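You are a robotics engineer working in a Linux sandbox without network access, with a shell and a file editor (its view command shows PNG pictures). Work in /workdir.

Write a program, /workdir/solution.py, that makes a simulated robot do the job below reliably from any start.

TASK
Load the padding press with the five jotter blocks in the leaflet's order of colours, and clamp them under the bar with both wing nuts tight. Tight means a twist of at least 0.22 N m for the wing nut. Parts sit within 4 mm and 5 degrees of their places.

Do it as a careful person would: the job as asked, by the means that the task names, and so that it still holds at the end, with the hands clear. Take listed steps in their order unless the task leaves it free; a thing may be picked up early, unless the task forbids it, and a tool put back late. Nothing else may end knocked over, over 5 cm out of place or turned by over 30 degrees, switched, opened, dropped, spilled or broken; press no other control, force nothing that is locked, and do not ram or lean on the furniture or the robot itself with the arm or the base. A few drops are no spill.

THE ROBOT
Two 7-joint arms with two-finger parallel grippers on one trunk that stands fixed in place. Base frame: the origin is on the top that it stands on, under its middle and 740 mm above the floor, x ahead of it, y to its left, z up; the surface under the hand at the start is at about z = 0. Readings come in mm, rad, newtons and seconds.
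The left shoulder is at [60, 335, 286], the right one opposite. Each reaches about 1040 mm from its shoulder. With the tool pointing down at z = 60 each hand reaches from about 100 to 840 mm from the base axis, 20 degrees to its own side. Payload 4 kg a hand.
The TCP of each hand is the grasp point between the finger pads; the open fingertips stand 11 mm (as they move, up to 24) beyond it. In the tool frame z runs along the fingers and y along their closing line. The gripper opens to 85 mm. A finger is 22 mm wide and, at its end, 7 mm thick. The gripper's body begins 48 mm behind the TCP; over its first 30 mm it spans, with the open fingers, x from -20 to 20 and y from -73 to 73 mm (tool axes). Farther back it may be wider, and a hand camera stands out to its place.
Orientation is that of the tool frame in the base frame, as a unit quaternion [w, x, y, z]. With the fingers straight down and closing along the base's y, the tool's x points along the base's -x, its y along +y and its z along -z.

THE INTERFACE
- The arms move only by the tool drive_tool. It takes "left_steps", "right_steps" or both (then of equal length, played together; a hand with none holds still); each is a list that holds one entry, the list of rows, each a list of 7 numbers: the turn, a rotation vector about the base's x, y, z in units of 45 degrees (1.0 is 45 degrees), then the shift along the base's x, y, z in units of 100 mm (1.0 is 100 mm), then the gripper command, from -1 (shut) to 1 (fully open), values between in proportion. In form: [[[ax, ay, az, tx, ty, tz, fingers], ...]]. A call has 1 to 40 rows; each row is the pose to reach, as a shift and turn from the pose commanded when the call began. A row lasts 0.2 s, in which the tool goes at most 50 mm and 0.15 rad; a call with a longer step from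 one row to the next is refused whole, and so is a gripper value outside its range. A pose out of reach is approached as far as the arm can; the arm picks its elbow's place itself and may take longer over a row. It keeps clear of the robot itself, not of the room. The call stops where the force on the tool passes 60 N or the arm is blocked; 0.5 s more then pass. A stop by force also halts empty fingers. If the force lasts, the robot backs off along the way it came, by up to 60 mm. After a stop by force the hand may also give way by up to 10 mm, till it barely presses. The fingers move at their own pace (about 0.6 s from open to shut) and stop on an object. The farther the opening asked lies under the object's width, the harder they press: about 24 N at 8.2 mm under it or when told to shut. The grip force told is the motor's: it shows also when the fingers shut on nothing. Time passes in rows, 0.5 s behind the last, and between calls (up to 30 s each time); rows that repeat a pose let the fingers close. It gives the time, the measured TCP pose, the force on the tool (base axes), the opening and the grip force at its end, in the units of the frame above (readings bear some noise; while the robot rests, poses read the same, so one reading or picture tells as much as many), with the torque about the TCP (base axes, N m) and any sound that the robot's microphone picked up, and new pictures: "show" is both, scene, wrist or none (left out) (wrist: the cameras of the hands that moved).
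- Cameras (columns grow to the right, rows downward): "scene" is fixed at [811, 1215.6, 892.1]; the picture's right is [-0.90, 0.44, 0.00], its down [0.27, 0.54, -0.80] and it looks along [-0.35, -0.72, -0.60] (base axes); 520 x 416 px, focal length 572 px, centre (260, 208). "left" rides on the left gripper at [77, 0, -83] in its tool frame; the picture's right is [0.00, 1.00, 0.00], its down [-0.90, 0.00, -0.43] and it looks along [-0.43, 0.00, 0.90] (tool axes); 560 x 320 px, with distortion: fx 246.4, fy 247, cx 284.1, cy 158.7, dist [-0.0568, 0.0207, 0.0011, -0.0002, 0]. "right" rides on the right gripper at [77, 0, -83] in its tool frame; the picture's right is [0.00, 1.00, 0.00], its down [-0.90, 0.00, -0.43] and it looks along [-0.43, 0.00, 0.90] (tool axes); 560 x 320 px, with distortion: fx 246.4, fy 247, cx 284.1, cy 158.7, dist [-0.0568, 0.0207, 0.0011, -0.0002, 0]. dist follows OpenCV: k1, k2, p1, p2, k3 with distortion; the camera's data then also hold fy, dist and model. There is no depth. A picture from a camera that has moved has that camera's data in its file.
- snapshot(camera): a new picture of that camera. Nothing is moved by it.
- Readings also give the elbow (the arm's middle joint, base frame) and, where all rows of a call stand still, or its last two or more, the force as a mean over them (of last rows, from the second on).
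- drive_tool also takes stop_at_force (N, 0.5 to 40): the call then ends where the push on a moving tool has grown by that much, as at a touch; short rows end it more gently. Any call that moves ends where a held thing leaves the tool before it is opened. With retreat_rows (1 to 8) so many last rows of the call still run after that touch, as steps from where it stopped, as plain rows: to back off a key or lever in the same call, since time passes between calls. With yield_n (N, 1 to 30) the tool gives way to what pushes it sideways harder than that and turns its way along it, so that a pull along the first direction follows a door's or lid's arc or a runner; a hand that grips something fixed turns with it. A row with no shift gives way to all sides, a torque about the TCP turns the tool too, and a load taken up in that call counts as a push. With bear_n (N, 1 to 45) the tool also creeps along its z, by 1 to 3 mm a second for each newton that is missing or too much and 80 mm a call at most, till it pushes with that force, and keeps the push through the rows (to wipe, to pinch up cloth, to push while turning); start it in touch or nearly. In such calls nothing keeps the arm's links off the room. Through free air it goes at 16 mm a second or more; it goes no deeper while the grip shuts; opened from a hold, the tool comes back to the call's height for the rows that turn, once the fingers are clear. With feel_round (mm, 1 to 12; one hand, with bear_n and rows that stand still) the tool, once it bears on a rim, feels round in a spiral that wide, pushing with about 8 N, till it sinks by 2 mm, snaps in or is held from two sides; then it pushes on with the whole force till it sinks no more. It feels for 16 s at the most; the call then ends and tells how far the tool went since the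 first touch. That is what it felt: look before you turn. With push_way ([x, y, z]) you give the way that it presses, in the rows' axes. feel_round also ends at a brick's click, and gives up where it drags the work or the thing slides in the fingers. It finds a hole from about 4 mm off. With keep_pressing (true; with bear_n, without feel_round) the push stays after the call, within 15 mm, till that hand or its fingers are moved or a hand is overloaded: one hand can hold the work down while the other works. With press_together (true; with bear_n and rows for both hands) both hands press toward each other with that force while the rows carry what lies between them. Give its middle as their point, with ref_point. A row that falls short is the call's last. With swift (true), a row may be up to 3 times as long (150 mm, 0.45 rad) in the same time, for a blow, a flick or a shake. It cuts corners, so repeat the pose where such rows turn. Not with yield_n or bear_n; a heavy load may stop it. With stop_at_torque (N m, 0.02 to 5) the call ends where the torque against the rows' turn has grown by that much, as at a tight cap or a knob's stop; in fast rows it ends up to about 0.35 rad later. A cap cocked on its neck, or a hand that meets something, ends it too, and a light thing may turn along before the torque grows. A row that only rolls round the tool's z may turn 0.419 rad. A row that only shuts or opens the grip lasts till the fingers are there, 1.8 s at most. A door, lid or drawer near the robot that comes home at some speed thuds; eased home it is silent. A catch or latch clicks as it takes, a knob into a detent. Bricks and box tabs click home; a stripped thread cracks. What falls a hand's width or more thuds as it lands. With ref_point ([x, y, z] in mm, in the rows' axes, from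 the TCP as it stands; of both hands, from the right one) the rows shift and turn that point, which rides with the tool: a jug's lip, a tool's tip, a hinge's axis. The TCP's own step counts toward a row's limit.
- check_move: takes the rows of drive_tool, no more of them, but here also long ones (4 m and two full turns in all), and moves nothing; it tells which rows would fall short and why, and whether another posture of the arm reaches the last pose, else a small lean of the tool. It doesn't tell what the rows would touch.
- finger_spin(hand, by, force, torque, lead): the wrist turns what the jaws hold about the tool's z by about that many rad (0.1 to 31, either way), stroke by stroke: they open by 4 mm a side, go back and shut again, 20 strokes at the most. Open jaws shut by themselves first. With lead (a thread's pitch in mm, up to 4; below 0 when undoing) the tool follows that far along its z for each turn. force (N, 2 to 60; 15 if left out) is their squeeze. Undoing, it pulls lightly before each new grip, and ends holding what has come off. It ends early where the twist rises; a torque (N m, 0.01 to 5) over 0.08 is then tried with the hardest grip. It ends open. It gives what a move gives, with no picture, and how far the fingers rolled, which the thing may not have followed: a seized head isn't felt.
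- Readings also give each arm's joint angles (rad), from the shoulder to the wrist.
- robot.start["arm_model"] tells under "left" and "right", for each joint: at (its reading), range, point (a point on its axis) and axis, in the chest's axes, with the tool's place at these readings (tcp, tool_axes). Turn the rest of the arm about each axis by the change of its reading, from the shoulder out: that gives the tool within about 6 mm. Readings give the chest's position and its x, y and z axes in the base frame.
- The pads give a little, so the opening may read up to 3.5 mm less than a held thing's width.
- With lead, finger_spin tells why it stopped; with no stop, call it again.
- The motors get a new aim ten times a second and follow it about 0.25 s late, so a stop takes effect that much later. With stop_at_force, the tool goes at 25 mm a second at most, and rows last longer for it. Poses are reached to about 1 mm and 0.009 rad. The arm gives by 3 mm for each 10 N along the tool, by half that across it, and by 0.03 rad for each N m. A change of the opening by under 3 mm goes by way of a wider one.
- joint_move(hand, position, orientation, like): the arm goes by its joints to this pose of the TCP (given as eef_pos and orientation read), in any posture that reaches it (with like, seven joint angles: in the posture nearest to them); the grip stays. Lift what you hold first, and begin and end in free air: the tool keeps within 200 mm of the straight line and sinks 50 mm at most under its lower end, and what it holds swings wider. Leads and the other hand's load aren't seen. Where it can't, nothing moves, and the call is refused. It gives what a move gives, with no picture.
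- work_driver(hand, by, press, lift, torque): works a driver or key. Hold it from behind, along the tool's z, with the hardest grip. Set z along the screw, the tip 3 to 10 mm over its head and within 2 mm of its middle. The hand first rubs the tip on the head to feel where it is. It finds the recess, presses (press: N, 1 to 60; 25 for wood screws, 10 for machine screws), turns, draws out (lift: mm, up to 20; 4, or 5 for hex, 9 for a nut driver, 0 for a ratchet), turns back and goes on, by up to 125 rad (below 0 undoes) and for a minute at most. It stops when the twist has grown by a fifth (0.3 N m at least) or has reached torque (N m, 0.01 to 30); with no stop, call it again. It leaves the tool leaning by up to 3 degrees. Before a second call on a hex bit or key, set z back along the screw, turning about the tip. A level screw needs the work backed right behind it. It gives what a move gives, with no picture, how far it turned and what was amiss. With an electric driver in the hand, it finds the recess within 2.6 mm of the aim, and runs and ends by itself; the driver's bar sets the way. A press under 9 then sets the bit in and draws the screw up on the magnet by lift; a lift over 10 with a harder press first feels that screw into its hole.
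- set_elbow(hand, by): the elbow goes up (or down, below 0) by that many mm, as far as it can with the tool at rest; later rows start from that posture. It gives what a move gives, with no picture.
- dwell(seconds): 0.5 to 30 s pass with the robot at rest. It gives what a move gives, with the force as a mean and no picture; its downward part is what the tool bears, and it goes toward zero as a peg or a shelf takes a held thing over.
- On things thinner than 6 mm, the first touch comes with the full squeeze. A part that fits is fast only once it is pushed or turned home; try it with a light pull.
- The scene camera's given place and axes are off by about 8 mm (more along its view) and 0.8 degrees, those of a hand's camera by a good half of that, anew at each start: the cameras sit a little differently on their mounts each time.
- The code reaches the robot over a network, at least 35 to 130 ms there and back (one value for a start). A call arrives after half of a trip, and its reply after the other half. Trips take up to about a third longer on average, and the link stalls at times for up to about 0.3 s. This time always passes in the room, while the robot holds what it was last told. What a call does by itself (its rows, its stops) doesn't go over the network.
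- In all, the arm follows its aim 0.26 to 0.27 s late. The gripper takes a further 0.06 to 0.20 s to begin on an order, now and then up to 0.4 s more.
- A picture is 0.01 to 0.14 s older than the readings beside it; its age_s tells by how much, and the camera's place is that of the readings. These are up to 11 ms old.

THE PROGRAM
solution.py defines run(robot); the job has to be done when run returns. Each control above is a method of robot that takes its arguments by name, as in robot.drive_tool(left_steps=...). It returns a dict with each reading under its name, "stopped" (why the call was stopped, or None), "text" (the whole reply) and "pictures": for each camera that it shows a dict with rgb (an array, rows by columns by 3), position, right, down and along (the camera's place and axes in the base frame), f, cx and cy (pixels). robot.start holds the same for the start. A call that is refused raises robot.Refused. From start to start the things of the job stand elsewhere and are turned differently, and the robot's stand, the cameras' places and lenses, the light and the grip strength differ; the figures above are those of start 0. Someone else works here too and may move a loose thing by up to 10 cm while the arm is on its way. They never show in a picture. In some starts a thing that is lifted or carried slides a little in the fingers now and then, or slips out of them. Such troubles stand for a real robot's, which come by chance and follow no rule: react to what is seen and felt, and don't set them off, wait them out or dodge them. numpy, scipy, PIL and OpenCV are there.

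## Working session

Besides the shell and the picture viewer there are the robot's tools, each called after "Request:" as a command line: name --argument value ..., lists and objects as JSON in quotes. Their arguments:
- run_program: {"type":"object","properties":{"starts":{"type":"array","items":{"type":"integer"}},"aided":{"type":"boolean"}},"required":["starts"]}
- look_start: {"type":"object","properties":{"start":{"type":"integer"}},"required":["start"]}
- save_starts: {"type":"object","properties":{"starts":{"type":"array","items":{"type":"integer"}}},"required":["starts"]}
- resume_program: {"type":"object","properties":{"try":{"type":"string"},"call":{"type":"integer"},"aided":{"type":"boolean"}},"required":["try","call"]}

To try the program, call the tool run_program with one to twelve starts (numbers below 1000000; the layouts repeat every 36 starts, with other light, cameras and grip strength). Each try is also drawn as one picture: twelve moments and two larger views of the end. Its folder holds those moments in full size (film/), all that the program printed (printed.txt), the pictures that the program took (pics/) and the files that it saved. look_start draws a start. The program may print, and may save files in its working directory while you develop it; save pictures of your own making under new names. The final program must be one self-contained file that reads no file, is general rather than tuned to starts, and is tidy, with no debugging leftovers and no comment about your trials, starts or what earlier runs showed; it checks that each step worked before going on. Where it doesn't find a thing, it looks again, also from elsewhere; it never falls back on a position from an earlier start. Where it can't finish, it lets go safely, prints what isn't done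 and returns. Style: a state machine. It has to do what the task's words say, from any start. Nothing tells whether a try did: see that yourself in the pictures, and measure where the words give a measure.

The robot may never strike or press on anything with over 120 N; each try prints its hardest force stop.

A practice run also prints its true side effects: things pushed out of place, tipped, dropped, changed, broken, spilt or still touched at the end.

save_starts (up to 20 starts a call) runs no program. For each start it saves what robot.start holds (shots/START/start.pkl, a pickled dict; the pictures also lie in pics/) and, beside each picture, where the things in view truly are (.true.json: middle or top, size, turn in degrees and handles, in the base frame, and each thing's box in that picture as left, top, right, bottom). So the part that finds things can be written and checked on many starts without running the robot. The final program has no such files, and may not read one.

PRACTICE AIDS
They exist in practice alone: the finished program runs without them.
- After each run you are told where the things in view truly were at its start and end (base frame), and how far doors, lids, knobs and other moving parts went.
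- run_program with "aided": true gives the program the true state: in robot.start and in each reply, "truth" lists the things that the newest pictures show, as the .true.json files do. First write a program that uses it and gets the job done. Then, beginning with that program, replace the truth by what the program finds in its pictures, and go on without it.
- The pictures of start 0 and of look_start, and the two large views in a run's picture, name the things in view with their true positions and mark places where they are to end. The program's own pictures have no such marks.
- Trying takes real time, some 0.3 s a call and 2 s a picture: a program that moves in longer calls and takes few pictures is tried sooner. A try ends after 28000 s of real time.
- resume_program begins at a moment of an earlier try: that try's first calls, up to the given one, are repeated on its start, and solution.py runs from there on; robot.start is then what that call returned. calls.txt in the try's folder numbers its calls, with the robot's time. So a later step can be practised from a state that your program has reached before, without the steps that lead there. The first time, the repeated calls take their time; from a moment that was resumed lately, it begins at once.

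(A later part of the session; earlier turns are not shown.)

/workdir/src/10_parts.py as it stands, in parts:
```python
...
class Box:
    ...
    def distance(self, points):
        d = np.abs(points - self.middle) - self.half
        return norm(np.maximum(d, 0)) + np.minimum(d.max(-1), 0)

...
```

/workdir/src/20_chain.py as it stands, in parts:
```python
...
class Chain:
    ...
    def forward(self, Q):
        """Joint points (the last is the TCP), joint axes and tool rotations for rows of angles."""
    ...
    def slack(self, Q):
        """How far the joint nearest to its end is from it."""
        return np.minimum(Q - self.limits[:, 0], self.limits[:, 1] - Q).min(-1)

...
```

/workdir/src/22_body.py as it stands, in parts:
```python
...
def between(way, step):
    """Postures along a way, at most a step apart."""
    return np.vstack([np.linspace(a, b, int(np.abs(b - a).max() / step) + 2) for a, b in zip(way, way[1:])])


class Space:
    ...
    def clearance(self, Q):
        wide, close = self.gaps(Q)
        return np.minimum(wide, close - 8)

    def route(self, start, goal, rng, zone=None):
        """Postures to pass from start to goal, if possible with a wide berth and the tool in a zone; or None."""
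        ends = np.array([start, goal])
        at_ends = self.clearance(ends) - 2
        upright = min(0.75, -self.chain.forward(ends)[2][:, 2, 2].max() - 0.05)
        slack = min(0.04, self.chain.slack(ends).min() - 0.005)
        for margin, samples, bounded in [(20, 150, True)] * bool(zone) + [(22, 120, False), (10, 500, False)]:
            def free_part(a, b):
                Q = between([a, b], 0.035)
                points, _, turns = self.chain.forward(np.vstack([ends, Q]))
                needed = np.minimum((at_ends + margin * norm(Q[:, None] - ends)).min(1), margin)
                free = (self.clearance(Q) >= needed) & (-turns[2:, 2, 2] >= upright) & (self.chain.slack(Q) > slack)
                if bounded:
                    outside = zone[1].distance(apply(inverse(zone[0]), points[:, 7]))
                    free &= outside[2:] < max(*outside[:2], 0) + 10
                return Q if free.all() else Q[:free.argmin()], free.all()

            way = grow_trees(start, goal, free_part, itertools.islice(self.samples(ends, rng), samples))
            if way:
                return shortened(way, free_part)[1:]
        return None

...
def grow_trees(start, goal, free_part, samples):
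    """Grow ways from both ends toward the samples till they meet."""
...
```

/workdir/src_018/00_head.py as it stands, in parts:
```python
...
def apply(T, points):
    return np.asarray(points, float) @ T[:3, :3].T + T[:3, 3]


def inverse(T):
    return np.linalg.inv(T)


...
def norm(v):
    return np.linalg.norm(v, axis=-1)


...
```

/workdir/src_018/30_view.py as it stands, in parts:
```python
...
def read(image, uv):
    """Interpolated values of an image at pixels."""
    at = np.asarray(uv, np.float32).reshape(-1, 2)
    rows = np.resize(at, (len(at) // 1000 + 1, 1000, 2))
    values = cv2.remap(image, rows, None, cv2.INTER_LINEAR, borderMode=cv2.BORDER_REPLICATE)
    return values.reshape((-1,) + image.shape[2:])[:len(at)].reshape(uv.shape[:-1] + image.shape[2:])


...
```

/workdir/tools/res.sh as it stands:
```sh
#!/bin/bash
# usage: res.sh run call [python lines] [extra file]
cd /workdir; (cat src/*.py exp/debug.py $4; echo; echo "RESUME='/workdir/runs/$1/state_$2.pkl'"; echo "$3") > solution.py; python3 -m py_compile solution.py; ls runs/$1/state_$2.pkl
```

```bash
cd /workdir && cat src/80_job.py
```

```text
# ---------------------------------------------------------------- the state machine

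SNUG, TIGHT = 0.2, 0.35    # N m: a nut bears on the bar; it is tight with room to spare
MOST_SETBACKS, MOST_STEPS = 40, 600


class Job:
    """Each state does one step, checks it and returns the next state."""

    def __init__(self, robot):
        self.cell = Cell(robot)
        self.part = None        # the part in hand or next to fetch
        self.choices = None     # the arms and grasps that can fit it
        self.plan = None        # how it is to be picked
        self.surveyed = False
        self.shaken = False     # whether something may have struck the stack
        self.setbacks = 0

    def run(self, state):
        for _ in range(MOST_STEPS):
            checkpoint(self, state)  # dbg
            try:
                state = state()
            except Setback as setback:
                print(f"Setback: {setback}.")
                note('SETBACK', setback)  # dbg
                self.setbacks += 1
                state = self.back_off
            if state is None:
                return
            if self.setbacks >= MOST_SETBACKS:
                break
        self.give_up()

    def take_stock(self):
        """Choose the next step from what is known."""
        cell = self.cell
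        if cell.press is None:
            return self.locate_press
        if not cell.slabs:
            return self.read_leaflet
        if any(arm.press is None for arm in cell.arms):
            return self.calibrate
        if any(arm.held for arm in cell.arms):
            return self.put_down
        if not self.surveyed:
            return self.survey
        waiting = [part for part in cell.parts if not part.fitted]
        started = [nut for nut in cell.nuts if nut.fitted]
        if not any(part.astray for part in waiting):
            if self.shaken:
                return self.check_stack
            if any(nut.pose[2, 3] > BAR_TOP + 1.5 and not nut.twist for nut in started):
                return self.turn_nut
        if not waiting:
            return self.turn_nut if any(nut.twist < TIGHT for nut in started) else self.finish
        self.part = min(waiting, key=lambda part: (not part.astray, isinstance(part, Nut) and 1 + (part.pose is None)))
        return self.search if self.part.pose is None else self.plan_fetch

    def back_off(self):
        """Lift the hand that was at work, if it is low."""
        arm = self.cell.busy
        if arm:
            if not arm.held and arm.opening < 1:
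                arm.grip(min(arm.width + 12 if arm.width > 25 else NUT_GAPE, 85))
            if arm.tool[2, 3] < 190:
                path = way_up(arm.tool)
                arm.drive((path[1], 40), (path[-1], 80))
        return self.take_stock

    # ---- getting to know the bench

    def locate_press(self):
        cell = self.cell
        views = [cell.view_of(picture) for picture in cell.robot.start["pictures"].values()]
        for arm in cell.arms:
            arm.drive((shifted(arm.tool, max(380 - arm.tool[2, 3], 0) * UP), 150))
        senses = [-np.sign(arm.joints[6]) for arm in cell.arms]
        for _ in range(3):
            cell.press = find_press(views)
            if cell.press is not None:
                return self.take_stock
            for arm, sense in zip(cell.arms, senses):
                q = np.r_[arm.joints[:6], np.clip(arm.joints[6] + 1.6 * sense, -2.9, 2.9)]
                arm.follow([q], arm.chain.tool_at(q))
                views.append(arm.look())
            views.append(cell.scene())
        raise Setback("the press is not to be seen")

    def read_leaflet(self):
        cell, steps, views = self.cell, {}, []
        guess, _ = find_leaflet(cell.scene(), cell.press)

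        def gain(camera):
            icons = apply(guess, on_sheet(np.array(STEP_ICONS)))
            around = apply(guess, on_sheet(grid(range(-240, 241, 80), (20, 150, 290))))
            wanted = np.array([1 if step in steps else 3 for step in range(len(icons))])
            facing = np.minimum(unit(camera.eye - icons) @ (guess @ SHEET_POSE)[:3, 2], 0.8)
            return (camera.sees(icons, border=15) * wanted * facing).sum() * (1 + camera.sees(around).mean())

        for _ in range(6):
            aims = [(apply(guess, on_sheet([(x, 170)]))[0], distance, yaw_of(guess) + np.radians(yaw), lean)
                    for x in (-90, 0, 90) for distance in (370, 470) for yaw in range(0, 181, 30) for lean in (0, -0.25, -0.5)]
            view = cell.look_around(aims, gain, views)
            views.append(view)
            leaflet, score = find_leaflet(view, cell.press)
            found = read_steps(view, leaflet) if score > 1.0 else {}
            note('leaflet', rel(cell.press, leaflet), '%.2f' % score, found)  # dbg
            if found:
                guess = cell.leaflet = leaflet
                steps.update(found)
            if len(set(steps.values())) == len(STEP_ICONS):
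                order = [steps[step] for step in sorted(steps)]
                print("The leaflet's order:", ", ".join(order))
                cell.slabs = [Slab(f"{colour} block", Box(BLOCK.low, BLOCK.high, colour), level, GUIDE_TOP)
                              for level, colour in enumerate(order)] + [Slab("bar", BAR, len(order), STUD_TOP)]
                return self.take_stock
        raise Setback("the leaflet cannot be read")

    def calibrate(self):
        """Find how an arm's camera sits on its mount, and the press exactly, from views all round it."""
        cell = self.cell
        arm = min((arm for arm in cell.arms if arm.press is None), key=lambda arm: arm is not cell.busy)
        middle, corners = apply(cell.press, (0, 10, 50)), apply(cell.press, np.vstack([box.corners() for box in PRESS]))
        quarters = np.arange(4) * np.pi / 2 + cell.rng.uniform(-0.2, 0.2)
        views, sense = [], np.sign(arm.joints[6] * arm.chain.signs[6])
        for quarter in yaw_of(arm.tool) + np.pi + sense * quarters:
            aims = [(middle, distance, quarter + turn, lean) for turn in (0, -0.35, 0.35, -0.7, 0.7)
                    for distance in (240, 290, 340) for lean in (0, 0.25, -0.2)]

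            def gain(camera):
                alike = max([(camera.pose[:3, 0] @ view.pose[:3, 0]) for view in views] + [0])
                return camera.sees(corners).mean() * (1 - 0.5 * alike) - norm(camera.eye - middle) / 1000

            views.append(cell.look_around(aims, gain, arms=[arm]))
        press, change, share, count = fit(views, PRESS, cell.press, (20, 20, 0, 0, 0, 0.15), mount_spread=(4, 4, 7, 0.01, 0.01, 0.01))
        note('calib', arm.name, rel(np.eye(4), press), rel(np.eye(4), change), '%.2f' % share, count)  # dbg
        if share < 0.65 or count < 400:
            again = find_press(views)
            cell.press = cell.press if again is None else again
            raise Setback(f"the {arm.name} camera's views of the press do not agree")
        cell.press = arm.press = press
        arm.mount = arm.mount @ change
        for view in views:
            view.error = 0.008
            cell.notice(view)
        return self.take_stock

    def survey(self):
        """Find all parts before anything is moved."""
        cell = self.cell
        cell.notice_slabs(cell.scene())
        for _ in range(10):
            if all(part.pose is not None for part in cell.parts):
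                break
            cell.notice(cell.look_for_parts())
        self.surveyed = True
        return self.take_stock

    def search(self):
        """Look for a missing part from ever new sides, till two views agree on how it lies."""
        cell, part = self.cell, self.part
        self.shaken |= isinstance(part, Slab)
        if part.last is not None:
            cell.promise *= 0.3
            cell.expect(part.last, 110, 3.0)
            cell.expect(part.last, 500, 0.1)
        cell.notice_slabs(cell.scene())
        views, guess = [], None
        while part.pose is None:
            if len(views) == 12:
                cell.decoys.clear()
                self.setbacks += 7
                raise Setback(f"the {part.name} is not to be found")
            follow = guess is not None and cell.on_bench(guess) and len(views) % 4
            view = cell.look_at(part, guess, views[-3:]) if follow else cell.look_for_parts(views[-3:])
            part.astray &= len(views) < 8    # from then on, one view of it lying flat will do
            cell.notice(view)
            if isinstance(part, Nut):
                cell.notice_on_stud(view, part)
            views.append(view.without(cell.easel()))
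            guess, sure = part.locate(views[-3:], part.box, cell.things(part), cell.rng)
            if sure and not part.fitted:
                part.found_at(guess)
                note('found', rel(np.eye(4), part.pose), part.astray)  # dbg
        return self.take_stock

    # ---- fetching a part

    def plan_fetch(self):
        """Plan a grasp that can fit the part, or else one that can move it to a better spot."""
        cell, part = self.cell, self.part
        self.choices = fitters(cell, part)
        if not self.choices:
            self.setbacks += 10
            raise Setback(f"no arm can bring the {part.name} to its place")
        self.plan = None if part.astray else plan_pick(part, part.pose, self.choices, 8)
        detour = cheapest(self.choices)[0] + DETOUR
        if not self.plan or self.plan.cost > detour:
            others = [(detour + cost, arm, grasp) for cost, grasp in part.grasps(part.pose) for arm in cell.arms]
            self.plan = cheapest([self.plan, plan_pick(part, part.pose, others, 8)])
        if self.plan:
            note('plan', part.name, self.plan.key[0].name, *self.plan.key[1], self.plan.key[2], '%.1f' % self.plan.cost, self.plan.opening)  # dbg
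            return self.approach
        part.lose(part.pose)
        part.failed = set()
        self.setbacks += 3
        raise Setback(f"no grasp reaches the {part.name}")

    def approach(self):
        """Hover over the part and see where it really is."""
        cell, part, plan = self.cell, self.part, self.plan
        arm, expected = plan.reach.arm, part.pose
        arm.grip(plan.opening)
        part.failed.add(arm)
        arm.travel(plan.reach)
        part.failed.remove(arm)
        if part.astray:
            return self.pick
        view = arm.look()
        T = part.sighted(view, cell.clutter(view, cell.fitted()))
        if T is None:
            part.failed.add(plan.key)
            cell.decoys.append(expected)
            part.lose(expected)
            cell.notice(view)
            raise Setback(f"the {part.name} is not where it was seen")
        part.seen_at(T, 0.0)
        cell.notice(view)
        part.seen_at(turned_like(T, expected), 2.0)
        distance, angle = apart(part.pose, expected)
        note('hover', rel(expected, part.pose))  # dbg
        space = arm.space(hand_spheres(plan.opening), part)
        if distance > 12 or angle > 0.2 or not arm.reach(way_up(part.pose @ plan.tool), space, 0, 5):
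            return self.plan_fetch
        return self.pick

    def pick(self):
        cell, part, plan = self.cell, self.part, self.plan
        arm, T, astray = plan.reach.arm, part.pose, part.astray
        part.failed.add(plan.key)
        part.lose(T)
        arm.move(way_up(T @ plan.tool)[1], 120)
        T = T if astray else part.refined(arm.look(), T, cell.things())
        if T is None:
            raise Setback(f"the {part.name} does not lie as it did a moment ago")
        path = way_up(T @ plan.tool, astray)
        up = unit(path[1][:3, 3] - path[0][:3, 3])
        arm.move(shifted(path[0], (22 + 8 * astray) * up), 100, 1.5)
        arm.lower((shifted(path[0], 4 * up), 25), (path[0], 10), force=5)
        if apart(arm.tool, path[0])[0] > 3:
            raise Setback(f"the fingers do not get down beside the {part.name}")
        hold = inverse(arm.tool) @ T
        arm.grip(0)
        if abs(arm.width - part.span(plan.key[1])) > 3.5:
            arm.grip(plan.opening)
            raise Setback(f"the fingers did not close on the {part.name}")
        hold[1, 3] -= apply(hold, part.handle)[1]
        arm.held, arm.hold, arm.span = part, hold, arm.width
        part.astray, part.failed = False, set()
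        if not arm.drive((path[1], 60), (path[-1], 120)):
            raise Setback(f"the {part.name} does not come up freely")
        if all(choice[1:] != plan.key[:2] for choice in self.choices):
            return self.put_down
        return self.seat_slab if isinstance(part, Slab) else self.start_nut

    def put_down(self):
        """Lay the held part on a free spot, to be picked up afresh."""
        cell = self.cell
        arm = next(arm for arm in cell.arms if arm.held)
        part = arm.held
        arm.hold = part.in_hand(arm)
        reach, spot = plan_put_down(arm, self.choices)
        note('put down at', rel(np.eye(4), spot))  # dbg
        arm.travel(reach)
        arm.hold = part.in_hand(arm)
        path = way_up(spot @ inverse(arm.hold))
        arm.move(path[1], 100)
        arm.lower((shifted(path[0], 5 * UP), 25), (shifted(path[0], -6 * UP), 6))
        if arm.tool[2, 3] > path[0][2, 3] + 8:
            raise Setback(f"something is in the way of the {part.name}")
        arm.let_go(arm.width + GAPES[0])
        part.seen_at(spot, 5.0)
        if tilt_of(spot) > 0.1:
            part.lose(spot)
        arm.drive((path[1], 60), (path[-1], 120))
        return self.take_stock

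    # ---- loading the press

    def seat_slab(self):
        slab, arm = self.part, self.plan.reach.arm
        plan = plan_seat(arm, slab, arm.hold)
        if not plan:
            return self.put_down
        _, reach, seat = plan
        arm.travel(reach)

        def at(height, aside=(0, 0)):
            return seat @ pose((*aside, height - seat[2, 3])) @ inverse(arm.hold)

        arm.hold = slab.in_hand(arm)
        space = arm.space(hand_spheres(slab.width + 9), slab)
        if not arm.reach([at(seat[2, 3]), at(slab.entry), at(HOVER)], space, 0, 5):
            return self.put_down
        for aside in ((0, 0), (0, 0), (0.8, 0), (-0.8, 0), (0, 0.8), (0, -0.8), (1.6, 0), (-1.6, 0)):
            arm.move(at(slab.entry + 7, aside), 80)
            arm.hold = slab.in_hand(arm)
            arm.move(at(slab.entry + 3, aside), 30, 0.4)
            arm.lower((at(slab.entry - 4, aside), 4), (at(seat[2, 3] + 4, aside), 50), (at(seat[2, 3] - 3, aside), 4))
            note('lowered', rel(arm.press, arm.tool @ arm.hold))  # dbg
            if (arm.tool @ arm.hold)[2, 3] < seat[2, 3] + 2.5:
                arm.let_go(slab.width + 9)
                slab.pose = seat
                arm.drive((shifted(arm.tool, 20 * UP), 50), (at(HOVER + 20), 100))
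                return self.check_slab
        arm.move(at(HOVER), 80)
        raise Setback(f"the {slab.name} does not go into the press")

    def check_slab(self):
        self.see_seated(self.part, self.plan.reach.arm.look())
        return self.take_stock

    def check_stack(self):
        """See that the uppermost slab in the press has stayed in its place."""
        for slab in [slab for slab in self.cell.slabs if slab.fitted][-1:]:
            self.see_seated(slab, self.cell.look_at(slab, slab.pose))
        self.shaken = False
        return self.take_stock

    def see_seated(self, slab, view):
        T, _, share, count = fit([view], [slab.box], slab.pose, (3, 3, 1, 0.02, 0.02, 0.05), self.cell.things(slab), (5,) + FINE)
        distance, angle = apart(T, slab.pose)
        note('RESULT', slab.name, rel(self.cell.press, T), '%.1f %.2f' % (distance, share), count, '%.2f' % shows_colour(view, T, slab.box))  # dbg
        if share < 0.5 or distance > 3.5 or angle > 0.07 or shows_colour(view, T, slab.box) < 0.5:
            slab.lose(slab.pose)
            raise Setback(f"the {slab.name} does not sit right")
        slab.fitted = True

    # ---- clamping

    def start_nut(self):
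        """Set the held nut on a stud and turn it till its thread holds."""
        cell, nut, arm = self.cell, self.part, self.plan.reach.arm
        turns = [(plan_turn(arm, nut, stud, THREAD_TOP, np.radians(range(0, 360, 30)), 4.7), stud) for stud in cell.free_studs()]
        turn, stud = min((option for option in turns if option[0]), key=lambda option: option[0].cost, default=(None, None))
        if not turn:
            return self.put_down
        arm.travel(turn.reach)
        start = turn.reach.path[0] @ inverse(nut.tool_for(Grasp()))
        arm.hold = turned_like(arm.hold, inverse(nut.tool_for(Grasp())))

        def at(height, aside):
            return start @ pose((aside, 0, height - start[2, 3])) @ inverse(arm.hold)

        for aside in (0, 1.2, -1.2):
            arm.move(at(STUD_TOP + 11, aside), 50, 0.4)
            arm.lower((at(STUD_TOP + 3, aside), 5), (at(THREAD_TOP - 4, aside), 3))
            touch = (arm.tool @ arm.hold)[2, 3]
            if touch > THREAD_TOP + 1.5:
                arm.play([(np.zeros(3), np.zeros(3))] * 2, bear_n=6, feel_round=3)
            felt = (arm.tool @ arm.hold)[2, 3]  # dbg
            arm.roll(turn.angle, step=0.16, bear_n=5)
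            low = arm.tool
            arm.drive((shifted(low, 6 * UP), 3), stop_at_force=8)
            note('engage', '%.1f %.1f %.1f %.1f' % (touch, felt, (low @ arm.hold)[2, 3], (arm.tool @ arm.hold)[2, 3]), arm.reading('ft_force'))  # dbg
            if arm.tool[2, 3] < low[2, 3] + 2.5 and (low @ arm.hold)[2, 3] < STUD_TOP:
                height = min((arm.tool @ arm.hold)[2, 3], THREAD_TOP)
                nut.pose = flat(*apply(arm.press, (stud, 0, height)), yaw_of(arm.tool) + np.pi)
                nut.stud, nut.fitted, nut.twist = stud, True, 0.0
                arm.let_go(NUT_GAPE)
                arm.drive((shifted(arm.tool, 45 * UP), 80))
                return self.take_stock
            arm.drive((shifted(arm.tool, 8 * UP), 30))
            arm.roll(-turn.angle)
        arm.drive((shifted(arm.tool, 40 * UP), 80))
        raise Setback("the nut does not catch the thread")

    def turn_nut(self):
        """Turn the slacker nut; the bar stays level, as neither is tightened before both are down."""
        cell = self.cell
        started = [nut for nut in cell.nuts if nut.fitted]
        nut = min(started, key=lambda nut: (nut.twist, -nut.pose[2, 3]))
        others = [other for other in started if other is not nut]
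        floor = BAR_TOP - 5 if others else BAR_TOP + 1
        limit = TIGHT if others and others[0].twist else SNUG
        arms = cell.arms
        for _ in range(2):
            yaws, expected = yaw_of(nut.pose) + np.array([0, np.pi]), nut.pose
            turns = [plan_turn(arm, nut, nut.stud, nut.pose[2, 3], yaws, np.pi) for arm in arms]
            turn = cheapest(turn and turn._replace(cost=turn.cost + 1.5 * (turn.reach.arm is not cell.busy)) for turn in turns)
            if not turn:
                raise Setback("no arm can turn the nut")
            arms = arm, = [turn.reach.arm]
            arm.grip(NUT_GAPE)
            arm.travel(turn.reach)
            self.see_on_stud(arm, nut)
            if apart(nut.pose, expected)[1] < 0.2:
                break
        before, yaw = nut.pose, yaw_of(turned_like(nut.pose, turn.reach.path[0] @ ENDS[1]))
        while self.stroke(arm, nut, yaw, turn.angle, limit) and nut.pose[2, 3] > floor:
            arm.roll(-turn.angle)
        arm.drive((shifted(arm.tool, 45 * UP), 80))
        self.see_on_stud(arm, nut)
        if apart(nut.pose, before)[1] > 0.1 or before[2, 3] - nut.pose[2, 3] > 0.3:
            for other in others:
                other.twist = min(other.twist, SNUG)
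        if others and nut.pose[2, 3] <= floor:
            self.setbacks += 10
            raise Setback("the nut turns on without getting tight")
        return self.take_stock

    def see_on_stud(self, arm, nut):
        """See how far a nut on its stud is turned."""
        T, hub, wings = fit_nut([arm.look()], nut.pose, (3, 3, 0))
        note('on stud', rel(nut.pose, T), '%.2f %.2f' % (hub, wings))  # dbg
        if hub < 0.4:
            nut.lose(nut.pose)
            raise Setback("the nut is gone from its stud")
        turn = wrap(yaw_of(T) - yaw_of(nut.pose), np.pi)
        nut.pose = nut.pose @ flat(0, 0, turn / (2 * np.pi) * PITCH, turn)

    @staticmethod
    def stroke(arm, nut, yaw, angle, limit):
        """Grip a nut, turn it till it twice resists a torque, and let go; tells whether it ran for half a turn."""
        height = nut.pose[2, 3]
        arm.move(over_stud(arm, nut.stud, height, yaw), 60, 0.7)
        idle = arm.reading("moment")[2]
        arm.grip(0)
        if abs(arm.width - nut.width) > 3.5:
            raise Setback("the fingers did not close on the nut's hub")
        step = 0.08 if height < BAR_TOP + 1.3 or nut.twist else 0.25
        start, stops, done, borne = yaw_of(arm.tool), [], 0.0, 0.0
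        nut.twist = 0.0
        while done < angle - 0.15 and len(stops) < 6 and not nut.twist:
            arm.roll(angle - done, (angle - done) / (2 * np.pi) * PITCH, step, stop_at_torque=max(limit - borne, 0.12))
            done = (start - yaw_of(arm.tool) + 1) % (2 * np.pi) - 1
            borne = max(arm.reading("moment")[2] - idle, 0)
            if "torque" not in (arm.cell.readings["stopped"] or ""):
                break
            if stops and done - stops[-1] < 0.15:
                nut.twist = limit
            stops.append(done)
        nut.pose = flat(*nut.pose[:2, 3], height - done / (2 * np.pi) * PITCH, yaw - done)
        note('STROKE', nut.stud, 'h %.2f done %.2f twist %.2f borne %.2f' % (nut.pose[2, 3], done, nut.twist, borne), np.array(stops))  # dbg
        arm.grip(NUT_GAPE)
        return not stops and done > np.pi - 0.15

    # ---- ending

    def clear_hands(self):
        for arm in self.cell.arms:
            try:
                if arm.tool[2, 3] < 260:
                    arm.drive((shifted(arm.tool, (260 - arm.tool[2, 3]) * UP), 100))
            except Setback as setback:
                print(f"The {arm.name} hand is not lifted: {setback}.")

    def finish(self):
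        self.clear_hands()
        print(f"Done: the blocks are clamped under the bar, and both nuts resist {TIGHT} N m.")

    def give_up(self):
        cell = self.cell
        for arm in cell.arms:
            for step in (self.put_down, lambda: arm.lower((shifted(arm.tool, -arm.tool[2, 3] * UP), 100)), lambda: arm.let_go(85)):
                try:
                    if arm.held:
                        step()
                except Setback as setback:
                    print(f"Setback: {setback}.")
        self.clear_hands()
        undone = [f"the {part.name} is not in its place" for part in cell.parts if not part.fitted]
        undone += ["a wing nut is not tight" for nut in cell.nuts if nut.fitted and nut.twist < TIGHT]
        print("Not done:", "; ".join(undone if cell.slabs else ["nothing is loaded"]) + ".")


def run(robot):
    job = Job(robot)
    job.run(job.take_stock)
```

```bash
cd /workdir && sed -i 's/\[(20, 150, True)\] \* bool(zone)/[(20, 50, True)] * bool(zone)/' src/22_body.py && grep -n "bool(zone)" src/22_body.py && cat exp/inject.py && cat exp/debug.py && cat src/46_stray.py
```

```text
96:        for margin, samples, bounded in [(20, 50, True)] * bool(zone) + [(22, 120, False), (10, 500, False)]:

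# practice only: lets the part go on purpose, to try the recovery
DROPS = dict(n=6, spread=(90, 70), tilt=0.15, seed=0, centre=(0, 0), each=99)
MOST_STEPS = 5000
_irng = []; _done = collections.Counter()
def inject(job):
    if not _irng: _irng.append(np.random.default_rng(DROPS['seed']))
    rng = _irng[0]; arm = job.plan.reach.arm; part = arm.held; c = job.cell
    if sum(_done.values()) >= DROPS['n'] or _done[id(part)] >= DROPS['each']: return
    _done[id(part)] += 1; job.setbacks = 0
    space = arm.space()
    for _ in range(300):
        p = apply(c.press, (*(rng.normal(0, 1, 2) * DROPS['spread'] + DROPS['centre']), rng.uniform(175, 230)))
        T = pointing_down(p, rng.uniform(0, 6.3), rng.normal(0, DROPS['tilt'])) @ pose(turn=(rng.normal(0, DROPS['tilt']), 0, 0))
        A = shifted(T, np.r_[rng.normal(0, 25, 2), 0])
        reach = arm.reach([T, A], space, 10, 20)
        if reach: break
    arm.travel(reach)
    note('INJECT', part.name, rel(c.press, T @ arm.hold)); arm.held = None; arm.opening = 85
    arm.drive((T, 120)); part.lose(arm.tool)
    raise Setback('let go on purpose')
def wrap_state(name):
    inner = getattr(Job, name)
    def state(self):
        inject(self); return inner(self)
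    state.__name__ = name; setattr(Job, name, state)
wrap_state('seat_slab'); wrap_state('start_nut')
_seen = {}
def picture(self, camera):
    COUNT[0] += 1; r = self.robot.snapshot(camera=camera); tr = r.get('truth') or []
    for t in (tr.get('things', []) if isinstance(tr, dict) else tr):
        if t['name'] in ('jotter block', 'pressing bar', 'wing nut'):
            key = (t['name'], tuple(np.round(np.array(t['centre']) / 4)))
            if key not in _seen:
                _seen[key] = 1; note('TRUTH', t['name'], t['centre'], 'in press', apply(inverse(self.press), t['centre']), 'yaw', t.get('yaw'), 'tilt', t.get('tilt'))
    return r['pictures'][camera]
Cell.picture = picture


import time, pickle, io, os, traceback
np.set_printoptions(suppress=True, precision=2, linewidth=170)
LOG = None; COUNT = [0]; SHOTS = []; RESUME = None
def note(*a):
    global LOG
    LOG = LOG or open('log.txt', 'w'); print(*a, file=LOG, flush=True)
def rel(A, B):
    D = inverse(A) @ B; return '[%.1f %.1f %.1f | %.1f %.1f %.1f]' % (*D[:3, 3], *np.degrees(turn_between(np.eye(4), D)))
class _P(pickle.Pickler):
    def persistent_id(s, o):
        if isinstance(o, type) and globals().get(o.__name__) is o and o.__module__ == Job.__module__: return o.__name__
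        if o is s.robot: return 'robot'
class _U(pickle.Unpickler):
    def persistent_load(s, k): return s.robot if k == 'robot' else globals()[k]
def checkpoint(job, state):
    note('== %s  call %d  t %.0f' % (state.__name__, COUNT[0], job.cell.readings['time']), job.part.name if job.part else '')
    if state.__name__ in ('take_stock', 'plan_fetch'): return
    r = job.cell.readings; job.cell.readings = {k: v for k, v in r.items() if k != 'pictures'}
    with open('state_%d.pkl' % COUNT[0], 'wb') as f:
        p = _P(f); p.robot = job.cell.robot; p.dump((job, state.__name__))
    job.cell.readings = r
def load_state(f, robot=None):
    u = _U(open(f, 'rb')); u.robot = robot; return u.load()
_call, _picture, _view_of = Cell.call, Cell.picture, Cell.view_of
def call(self, name, **kw):
    COUNT[0] += 1; r = _call(self, name, **kw)
    h = kw.get('hand') or ('left' if 'left_steps' in kw else 'right')
    extra = ' '.join(l for l in r.get('text', '').split('\n') if not l.startswith(('left_', 'right_', 'time', 'chest', 'stopped')) and 'joints allow' not in l)
    note('  #%d %.1f' % (COUNT[0], r['time']), name[:5], h[0], np.array(r[h + '_eef_pos']), 'F', np.array(r[h + '_ft_force']), 'M', np.array(r[h + '_moment']), 'w', r[h + '_grip_width'],
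         ('off %.2f' % np.abs(np.array(r[h + '_joint angles']) - kw['like']).max()) if 'like' in kw else '', (r['stopped'] or '').split('; the commanded')[0][:200], extra.strip()[:300])
    return r
def picture(self, camera):
    COUNT[0] += 1; return _picture(self, camera)
def view_of(self, picture, T=None, error=0.025):
    v = _view_of(self, picture, T, error); note('  #%d picture %d' % (COUNT[0], len(SHOTS)))
    SHOTS.append(dict(picture={k: (cv2.imencode('.png', x)[1] if k == 'rgb' else x) for k, x in picture.items()}, pose=v.pose, error=error, call=COUNT[0], spheres=np.vstack([MAST] + [a.spheres() for a in self.arms]),
                      tools=[a.tool for a in self.arms], holds=[a.hold if a.held else None for a in self.arms]))
    return v
Cell.call, Cell.picture, Cell.view_of = call, picture, view_of
def upgrade(job):
    for a in job.cell.arms: a.chain.__dict__.setdefault('refused', [])
    if hasattr(job, 'shaken'): return
    job.shaken = False; c = job.cell; c.promise = np.exp(-(norm(SPOTS / (480, 260, np.inf))) ** 2) * 0.2
    for p in c.parts:
        n = Nut() if isinstance(p, Nut) else Slab(p.name, p.box, 0, 0)
        p.profile, p.handle = n.profile, n.handle; p.astray = False; p.failed = set(); p.last = None if p.pose is None else p.pose[:3, 3]
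    for a in c.arms: a.span = a.held.width if a.held else None
    if job.part and job.part.pose is None and not any(a.held for a in c.arms): job.part.lose(c.busy.tool)
STOP = None
_stock = Job.take_stock
def take_stock(self):
    if STOP is not None and len(self.cell.fitted()) >= STOP: return None
    return _stock(self)
Job.take_stock = take_stock
def run(robot):
    t0 = time.process_time()
    try:
        if RESUME:
            job, state = load_state(RESUME, robot); job.cell.readings = robot.start; COUNT[0] = int(RESUME.split('_')[-1][:-4]); upgrade(job)
        else:
            job, state = Job(robot), 'take_stock'
        job.run(getattr(job, state))
    except Exception:
        print(traceback.format_exc()[-900:])
    finally:
        pickle.dump(SHOTS, open('shots.pkl', 'wb')); print('cpu %.0f calls %d' % (time.process_time() - t0, COUNT[0]))


# ---------------------------------------------------------------- finding a part that may lie anyhow

LOOKS_LIKE = {"orange": ("tan", "brown"), "brown": ("tan", "brown", "orange"), "yellow": ("tan",)}


def depths(solids, eye, ways):
    """How far along each way the bench and each solid is met."""
    return np.array([box.entry(apply(inverse(T), eye), ways @ T[:3, :3]) for T, box in [(np.eye(4), LEVEL)] + solids])


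def far_apart(views):
    """Whether some views are far enough apart to tell how far off a thing is."""
    return any(norm(a.eye - b.eye) > 90 for a, b in itertools.combinations(views, 2))


def jostled(poses, box, shift, rng):
    """Poses of a box that are moved and turned at random, by about as much as a shift."""
    size = shift * rng.uniform(0.2, 1.3, (len(poses), 1))
    turns = Rotation.from_rotvec(size * rng.normal(0, 1.3 / box.half[0], (len(poses), 3))).as_matrix()
    change = np.tile(np.eye(4), (len(poses), 1, 1))
    change[:, :3, :3], change[:, :3, 3] = turns, size * rng.normal(0, 1, (len(poses), 3)) + box.middle - turns @ box.middle
    return poses @ change


def climb(score, poses, box, shifts, rng, kept):
    """Breed ever better poses from the best few, with ever smaller shifts; gives the last ones, the best first."""
    for shift in shifts:
        best = poses[np.argsort(-score(poses))[:kept]]
        poses = np.vstack([best, jostled(np.repeat(best, 12, 0), box, shift, rng)])
    return poses[np.argsort(-score(poses))]


class Patch:
    """Where a view shows a slab's colour, and how much of it the known solids leave unexplained."""

    def __init__(self, view, box, solids):
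        self.view, self.box = view, box
        shape = view.hidden[::2, ::2].shape
        uv = 2 * np.argwhere(np.ones(shape))[:, ::-1] + 0.5
        met = depths(solids, view.eye, unit(view.rays(uv)))
        alike = np.array([False] + [other.colour in LOOKS_LIKE.get(box.colour, ()) for _, other in solids])
        depth, known = (cv2.resize(values.reshape(shape).astype(np.float32), view.hidden.shape[::-1])
                        for values in (np.minimum(met.min(0), 2000), alike[met.argmin(0)]))
        self.depth, known = ndimage.minimum_filter(depth, 3), ndimage.maximum_filter(known, 5) > 0
        shown = (view.hidden == 0) & (self.depth < 700)
        self.strange = ndimage.binary_opening(view.mask(box.colour) & shown & ~known, np.ones((5, 5)))
        evidence = np.where(view.mask(box.colour), np.where(known, 0.3, 1.0), -1.2) * shown
        self.evidence = cv2.GaussianBlur(evidence.astype(np.float32), (0, 0), 1.5)
        self.points = box.middle + box.half * grid(np.linspace(-0.92, 0.92, 7), (-0.85, -0.3, 0.3, 0.85), (-0.6, 0.8))

    def guesses(self, count, rng):
        """Poses that lie behind unexplained pixels."""
        uv = np.argwhere(self.strange)[:, ::-1]
        if len(uv) < 150:
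            return np.zeros((0, 4, 4))
        spots = self.view.on_level(rng.choice(uv, count), rng.uniform(-30, 125, count).clip(8))
        poses = nudged(np.eye(4), np.c_[spots - self.box.middle, rng.uniform(0, np.pi, count)])
        poses[::5] = poses[::5] @ pose(turn=(np.pi / 2, 0, 0))
        return jostled(poses, self.box, 12, rng)

    def match(self, poses):
        """How much of the colour the slab would cover, less what it would cover of other colours."""
        points = self.points @ poses[:, :3, :3].transpose(0, 2, 1) + poses[:, None, :3, 3]
        uv, ways = self.view.project(points), points - self.view.eye
        shown = self.view.shows(uv) & (norm(ways) < read(self.depth, uv) + 6)
        way = ways.mean(1)
        area = np.abs(np.einsum("nij,ni->nj", poses[:, :3, :3], unit(way))) @ (self.box.half[2] / self.box.half)
        return (read(self.evidence, uv) * shown).mean(1) * area * np.minimum(280 / norm(way), 1.5) ** 2


def locate_slab(views, box, solids, rng):
    """A slab's pose in any attitude and whether the views leave no doubt of it; or None and False."""
    patches = [Patch(view, box, solids) for view in views]
    top = np.array([edge[:2] for edge in box.edges(11.0) if edge[0, 2] == box.high[2]])
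    hull = np.vstack([box.corners(), box.edges(25.0)[:, 0]])

    def colour(poses):
        points = hull @ poses[:, :3, :3].transpose(0, 2, 1) + poses[:, None, :3, 3]
        lowest = points[..., 2].min(1)
        return sum(patch.match(poses) for patch in patches) - np.maximum(np.abs(lowest - 60) - 63, 0) / 20

    def colour_and_edges(poses):
        return colour(poses) + sum(outline_match(view, top, poses) for view in views)

    found = []
    for _ in range(4):
        poses = np.vstack([patch.guesses(700, rng) for patch in patches])
        if not len(poses):
            return None, False
        poses = climb(colour, poses, box, (16, 13, 10, 8, 6, 4), rng, 40)
        T = climb(colour_and_edges, face_up(poses, box), box, (4, 4, 3, 2, 1.5, 1), rng, 30)[0]
        T, _, share, count = fit(views, [box], T, (6, 6, 6, 0.1, 0.1, 0.1), solids, FINE)
        found.append((colour_and_edges(T[None])[0], T, share, count))
    _, T, share, count = max(found, key=first)
    showing = [patch.view for patch in patches if patch.match(T[None])[0] > 0.12]
    note('located', rel(np.eye(4), T), '%.2f' % share, count, np.array([patch.match(T[None])[0] for patch in patches]), np.array([f[0] for f in found]))  # dbg
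    return T if showing else None, far_apart(showing) and share > 0.7 and count > 60


def face_up(poses, box):
    """A slab's poses, with whichever face is uppermost taken as its top."""
    return np.where(poses[:, 2, 2, None, None] < 0, poses @ pose(2 * box.middle, (np.pi, 0, 0)), poses)


def nut_edges():
    """All edges of a nut: points, directions, and the ways that they face, shorter where that matters less."""
    shares = [(0.17, 0.5, 0.83), (0.25, 0.75), (0.5,), (0.17, 0.5, 0.83), (0.25, 0.75)]
    edges = [(wing_outline([face], shares), (0, face, 0)) for face in (-1, 1)]
    for z, face in ((0, -UP), (HUB_TOP, UP)):
        edges += [(circle(BORE_RADIUS, z, 8), face), (circle(HUB_RADIUS, z, 16), 0.28 * (face + circle(1, 0, 16)[:, 0]))]
    return np.vstack([np.stack([outline[:, 0], outline[:, 1], 0 * outline[:, 0] + face], 1) for outline, face in edges])


NUT_EDGES = nut_edges()
NUT_RESTS = np.array([flat(0, 0, height, yaw) @ pose(turn=(roll, 0, 0)) @ flat(*-NUT.middle, spin)
                      for roll, spin, height in ((0, 0, 11), (ON_SIDE, 0.26, 9), (ON_SIDE, -0.26, 9), (ON_WINGS, 0, 7.5))
                      for yaw in np.radians(range(0, 360 if roll else 180, 12))])


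def nut_match(view, poses, shifts=np.zeros((1, 2))):
    """How well a view shows a nut in any attitude, for each pose and shift in pixels; stripes count for nothing."""
    uv, grain = drawn(view, NUT_EDGES, poses)
    weights = np.einsum("ni,nij,ej->ne", unit(view.eye - poses[:, :3, 3]), poses[:, :3, :3], NUT_EDGES[:, 2]) > -0.1
    weights = (weights / weights.sum(1, keepdims=True))[..., None]
    grain = (grain - (grain * weights).sum(1, keepdims=True)) * weights * view.shows(uv)[..., None]
    seen = read(view.grain, np.float32(uv[:, None]) + np.float32(shifts[:, None]))
    return (seen.reshape(len(poses), len(shifts), -1) @ np.float32(grain).reshape(len(poses), -1, 1))[..., 0]


def knots(view, solids):
    """Points on the bench and the solids where a view has edges of many directions, the most marked first."""
    grain = view.grain * (view.hidden == 0)[..., None]
    mixed = cv2.GaussianBlur(norm(grain), (0, 0), 6) - norm(cv2.GaussianBlur(grain, (0, 0), 6))
    peaks = (mixed == ndimage.maximum_filter(mixed, 13)) & (view.hidden == 0)
    uv = np.argwhere(peaks)[np.argsort(-mixed[peaks]), ::-1].astype(float)
    floors = [(T, solid) for T, solid in solids if solid.colour]
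    levels = {0} | {round(apply(T, floor.high)[2]) for T, floor in floors}
    points = np.stack([view.on_level(uv, level + 9) for level in levels], 1).reshape(-1, 3)
    ground = 300 - depths(floors, points * (1, 1, 0) + 300 * UP, -UP).min(0)
    return points[(np.abs(points[:, 2] - 9 - ground) < 2) & (norm(points - view.eye) < 400) & view.sees(points, solids, 8)]


def locate_nut(views, box, solids, rng):
    """A nut's pose in any attitude and whether the views leave no doubt of it; or None and False."""
    view, steps, guesses = views[-1], grid(*[np.arange(-10, 10.1, 2)] * 2, [0]), []
    for point in knots(view, solids)[:18]:
        poses = flat(*point - 9 * UP) @ NUT_RESTS
        scores = nut_match(view, poses, view.project(point + steps) - view.project(point))
        rest, step = np.unravel_index(scores.argmax(), scores.shape)
        T = shifted(poses[rest], steps[step])
        if box_gaps(placed(T, np.array([[*box.middle, 3]])), solids) > 0:
            guesses.append((scores.max(), T))
    found = [(0.0, None, False)]
    for _, T in sorted(guesses, key=first)[-4:]:
        points = apply(T, NUT_EDGES[::4, 0]) + 2 * UP
        near = [each for each in views if each is view or each.sees(points, solids).mean() > 0.85 and apart(T, each.pose)[0] < 340]

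        def score(poses):
            rise = (poses[:, 2] - T[2]) @ np.r_[box.middle, 1]
            return np.mean([nut_match(each, poses)[:, 0] for each in near], 0) - 0.004 * rise ** 2

        best = climb(score, jostled(np.repeat(T[None], 200, 0), box, 1.5, rng), box, (1.5, 1.1, 0.8, 0.5, 0.3), rng, 8)[0]
        found.append((score(best[None])[0], best, far_apart(near)))
    merit, T, ranged = max(found, key=lambda nut: nut[0] + 0.08 * nut[2])
    note('located', T is not None and rel(np.eye(4), T), '%.2f' % merit, ranged, np.sort([f[0] for f in found])[-3:])  # dbg
    return T if merit > 0.38 else None, merit > 0.42 and ranged
```

```bash
cd /workdir && export OMP_NUM_THREADS=1 OPENBLAS_NUM_THREADS=1 && cat tools/t_route.py | head -50 && timeout 500 python3 tools/t_route.py 2>&1 | tail -8
```

```text
import sys,re; sys.path.insert(0,'/workdir/tools')
from lib import *
rows=[]
for d in sorted(glob.glob('/workdir/runs/018_*'))[::2]:
    run=d.split('/')[-1]
    for n in re.findall(r'== seat_slab  call (\d+)',open(d+'/log.txt').read()):
        job,_=state(run,int(n)); c=job.cell; arm=job.plan.reach.arm; plan=plan_seat(arm,job.part,arm.hold)
        if not plan: continue
        r=[]
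        for zone in (None,(c.press,CARRY_ZONE)):
            t=time.process_time(); way=arm.space().route(arm.joints,plan[1].postures[-1],np.random.default_rng(0),zone); t=time.process_time()-t
            P=arm.chain.forward(between([arm.joints]+way,.1))[0][:,7]; r+=[t,P[:,2].max(),norm(np.diff(P,axis=0)).sum(),len(way)]
        rows.append(r)
R=np.array(rows); print(len(R),R.mean(0),(R[:,1]>330).sum(),(R[:,5]>330).sum(),R[:,4].max())
38 [  0.61 264.27 492.18   2.24   1.47 248.24 459.9    2.13] 6 2 28.214564632
```

```bash
cd /workdir && export OMP_NUM_THREADS=1 OPENBLAS_NUM_THREADS=1 && sed -i 's/        rows.append(r)/        rows.append(r)\n        if r[4]>2.5: print(run,n,np.round(r,1))/' tools/t_route.py && timeout 500 python3 tools/t_route.py 2>&1 | tail -8
```

```text
018_start4 198 [   6.1  451.7 1313.1    5.    24.1  433.1 1507.6    4. ]
018_start6 239 [   9.8  448.2 1579.1    6.    21.7  450.1 1342.8    5. ]
38 [  0.55 264.27 492.18   2.24   1.34 248.24 459.9    2.13] 6 2 24.077637784000004
```

```bash
cd /workdir && export OMP_NUM_THREADS=1 OPENBLAS_NUM_THREADS=1 && python3 - <<'E'
import re
p='src/22_body.py'; s=open(p).read()
old=s[s.index("        for margin, samples, bounded in"):s.index("            way = grow_trees(")]
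new='''        outside = zone and zone[1].distance(apply(inverse(zone[0]), self.chain.forward(ends)[0][:, 7])).max()
        for margin, samples, bounded in [(20, 60, True)] * bool(zone) + [(22, 120, False), (10, 500, False)]:
            def free_part(a, b):
                Q = between([a, b], 0.035)
                points, _, turns = self.chain.forward(Q)
                needed = np.minimum((at_ends + margin * norm(Q[:, None] - ends)).min(1), margin)
                free = (-turns[:, 2, 2] >= upright) & (self.chain.slack(Q) > slack)
                if bounded:
                    free &= zone[1].distance(apply(inverse(zone[0]), points[:, 7])) < max(outside, 0) + 10
                for piece in np.array_split(np.arange(len(Q)), len(Q) // 20 + 1):
                    free[piece] &= self.clearance(Q[piece]) >= needed[piece]
                    if not free[piece].all():
                        return Q[:free.argmin()], False
                return Q, True

'''
open(p,'w').write(s.replace(old,new))
E
timeout 500 python3 tools/t_route.py 2>&1 | tail -8
```

```text
018_start4 198 [   3.9  451.7 1313.1    5.    12.8  469.4 1589.8    5. ]
018_start6 239 [   6.3  448.2 1579.1    6.    15.3  448.2 1314.1    6. ]
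38 [  0.4  264.27 492.18   2.24   0.87 249.14 461.3    2.18] 6 2 15.260842808
```

```bash
cd /workdir && tools/res.sh 018_start20 199 "STOP=7; MOST_SETBACKS=12; DROPS.update(n=5, spread=(130,70), centre=(0,-110), tilt=0.4)" exp/inject.py
```

```text
runs/018_start20/state_199.pkl
```

Request:
resume_program --try "018_start20" --call 199 --aided true

```text
start 20: the program ran to its end; ended at 486 s after 31 calls; force stops 0; side effects: none; picture: runs/023_start20/film.png
truly, at the start (base frame, mm): jotter block middle [379.0, 332.0, 8.0], turned 3.0 degrees; jotter block middle [207.0, 428.0, 8.0], turned 50.0 degrees; jotter block middle [472.0, 435.0, 8.0], turned -11.0 degrees; jotter block middle [334.0, 222.0, 8.0], turned -90.0 degrees; pressing bar middle [347.0, -268.0, 9.0], turned -105.0 degrees; leaflet middle [559.0, 48.0, 133.0], turned -77.0 degrees; paint brush middle [655.0, 550.0, 8.0], turned -78.0 degrees
truly, at the end (base frame, mm): jotter block middle [224.0, 100.0, 26.0], turned -90.0 degrees; jotter block middle [224.0, 101.0, 42.0], turned 89.0 degrees; jotter block middle [224.0, 99.0, 58.0], turned 90.0 degrees; jotter block middle [225.0, 101.0, 74.0], turned -90.0 degrees; jotter block middle [225.0, 100.0, 90.0], turned -90.0 degrees; pressing bar middle [224.0, 101.0, 107.0], turned -90.0 degrees; wing nut middle [178.0, -229.0, 11.0], turned 154.0 degrees; wing nut middle [182.0, 106.0, 29.0], turned -124.0 degrees; leaflet middle [559.0, 48.0, 133.0], turned -77.0 degrees
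Setback: let go on purpose.
Setback: no grasp reaches the wing nut.
Setback: no grasp reaches the wing nut.
Setback: no grasp reaches the wing nut.
Not done: the wing nut is not in its place; the wing nut is not in its place.
cpu 43 calls 230
```

```bash
cd /workdir && grep -v '^  #' runs/023_start20/log.txt | cut -c1-200 | head -60; ls runs/023_start20 runs/023_start20/pics | head -40
```

```text
== start_nut  call 199  t 383 wing nut
INJECT wing nut [19.5 -113.9 152.1 | 15.9 3.8 -84.0]
SETBACK let go on purpose
== back_off  call 201  t 397 wing nut
== take_stock  call 202  t 400 wing nut
== search  call 202  t 400 wing nut
TRUTH jotter block [224.0, 100.0, 26.0] in press [-0.13 -1.03 26.  ] yaw -90.0 tilt 0
TRUTH jotter block [224.0, 101.0, 42.0] in press [-1.13 -1.03 42.  ] yaw 89.0 tilt 0
TRUTH jotter block [224.0, 99.0, 58.0] in press [ 0.87 -1.02 58.  ] yaw 90.0 tilt 0
TRUTH jotter block [225.0, 101.0, 74.0] in press [-1.13 -0.03 74.  ] yaw -90.0 tilt 0
TRUTH jotter block [225.0, 100.0, 90.0] in press [-0.13 -0.03 90.  ] yaw -90.0 tilt 0
TRUTH pressing bar [224.0, 101.0, 107.0] in press [ -1.13  -1.03 107.  ] yaw -90.0 tilt 0
TRUTH wing nut [178.0, -229.0, 11.0] in press [328.98 -46.25  11.  ] yaw 154.0 tilt 0
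TRUTH wing nut [182.0, 106.0, 29.0] in press [ -6.03 -43.04  29.  ] yaw -124.0 tilt 0
known wi(177 -228 -25|1)
located [180.9 109.1 15.3 | 11.1 3.8 43.2] 0.59 False [0.35 0.41 0.59]
known wi(177 -228 -25|1)
located [180.9 106.6 16.6 | 3.5 6.9 46.7] 0.56 True [0.28 0.54 0.56]
found [183.0 106.4 16.5 | 0.0 0.0 47.0] True
== take_stock  call 209  t 415 wing nut
== plan_fetch  call 209  t 415 wing nut
SETBACK no grasp reaches the wing nut
== back_off  call 209  t 415 wing nut
== take_stock  call 210  t 425 wing nut
== search  call 210  t 425 wing nut
known wi(177 -228 -25|1)
located [180.8 107.0 16.6 | 0.7 1.1 42.0] 0.40 False [0.34 0.35 0.4 ]
known wi(177 -228 -25|1)
located [182.3 107.4 16.7 | 3.8 -1.0 41.1] 0.64 False [0.26 0.36 0.64]
known wi(177 -228 -25|1)
located [182.0 107.1 17.7 | 2.6 -2.1 40.7] 0.56 True [0.2  0.56 0.56]
found [181.7 106.3 17.7 | 0.0 0.0 40.7] True
== take_stock  call 220  t 451 wing nut
== plan_fetch  call 220  t 451 wing nut
SETBACK no grasp reaches the wing nut
== back_off  call 220  t 451 wing nut
== take_stock  call 221  t 460 wing nut
== search  call 221  t 460 wing nut
known wi(177 -228 -25|1)
located [178.6 112.7 29.6 | 114.9 48.1 36.1] 0.32 False [0.28 0.29 0.32]
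known wi(177 -228 -25|1)
located [187.2 87.3 22.3 | -4.5 -92.1 -114.9] 0.43 False [0.3  0.39 0.43]
known wi(177 -228 -25|1)
located [182.0 105.7 27.6 | 100.2 78.9 38.5] 0.46 True [0.2  0.45 0.46]
found [181.5 105.2 27.2 | 100.9 76.5 43.3] True
== take_stock  call 229  t 478 wing nut
== plan_fetch  call 229  t 478 wing nut
SETBACK no grasp reaches the wing nut
runs/023_start20:
calls.txt
film
film.png
log.txt
pics
printed.txt
shots.pkl
solution.py
state_199.pkl
state_201.pkl
state_202.pkl
state_209.pkl
state_210.pkl
state_220.pkl
state_221.pkl

runs/023_start20/pics:
240_scene.json
240_scene.png
242_left.json
242_left.png
246_left.json
246_left.png
249_scene.json
249_scene.png
252_left.json
252_left.png
254_left.json
254_left.png
259_left.json
259_left.png
261_scene.json
261_scene.png
264_left.json
264_left.png
266_left.json
266_left.png
268_left.json
268_left.png
```

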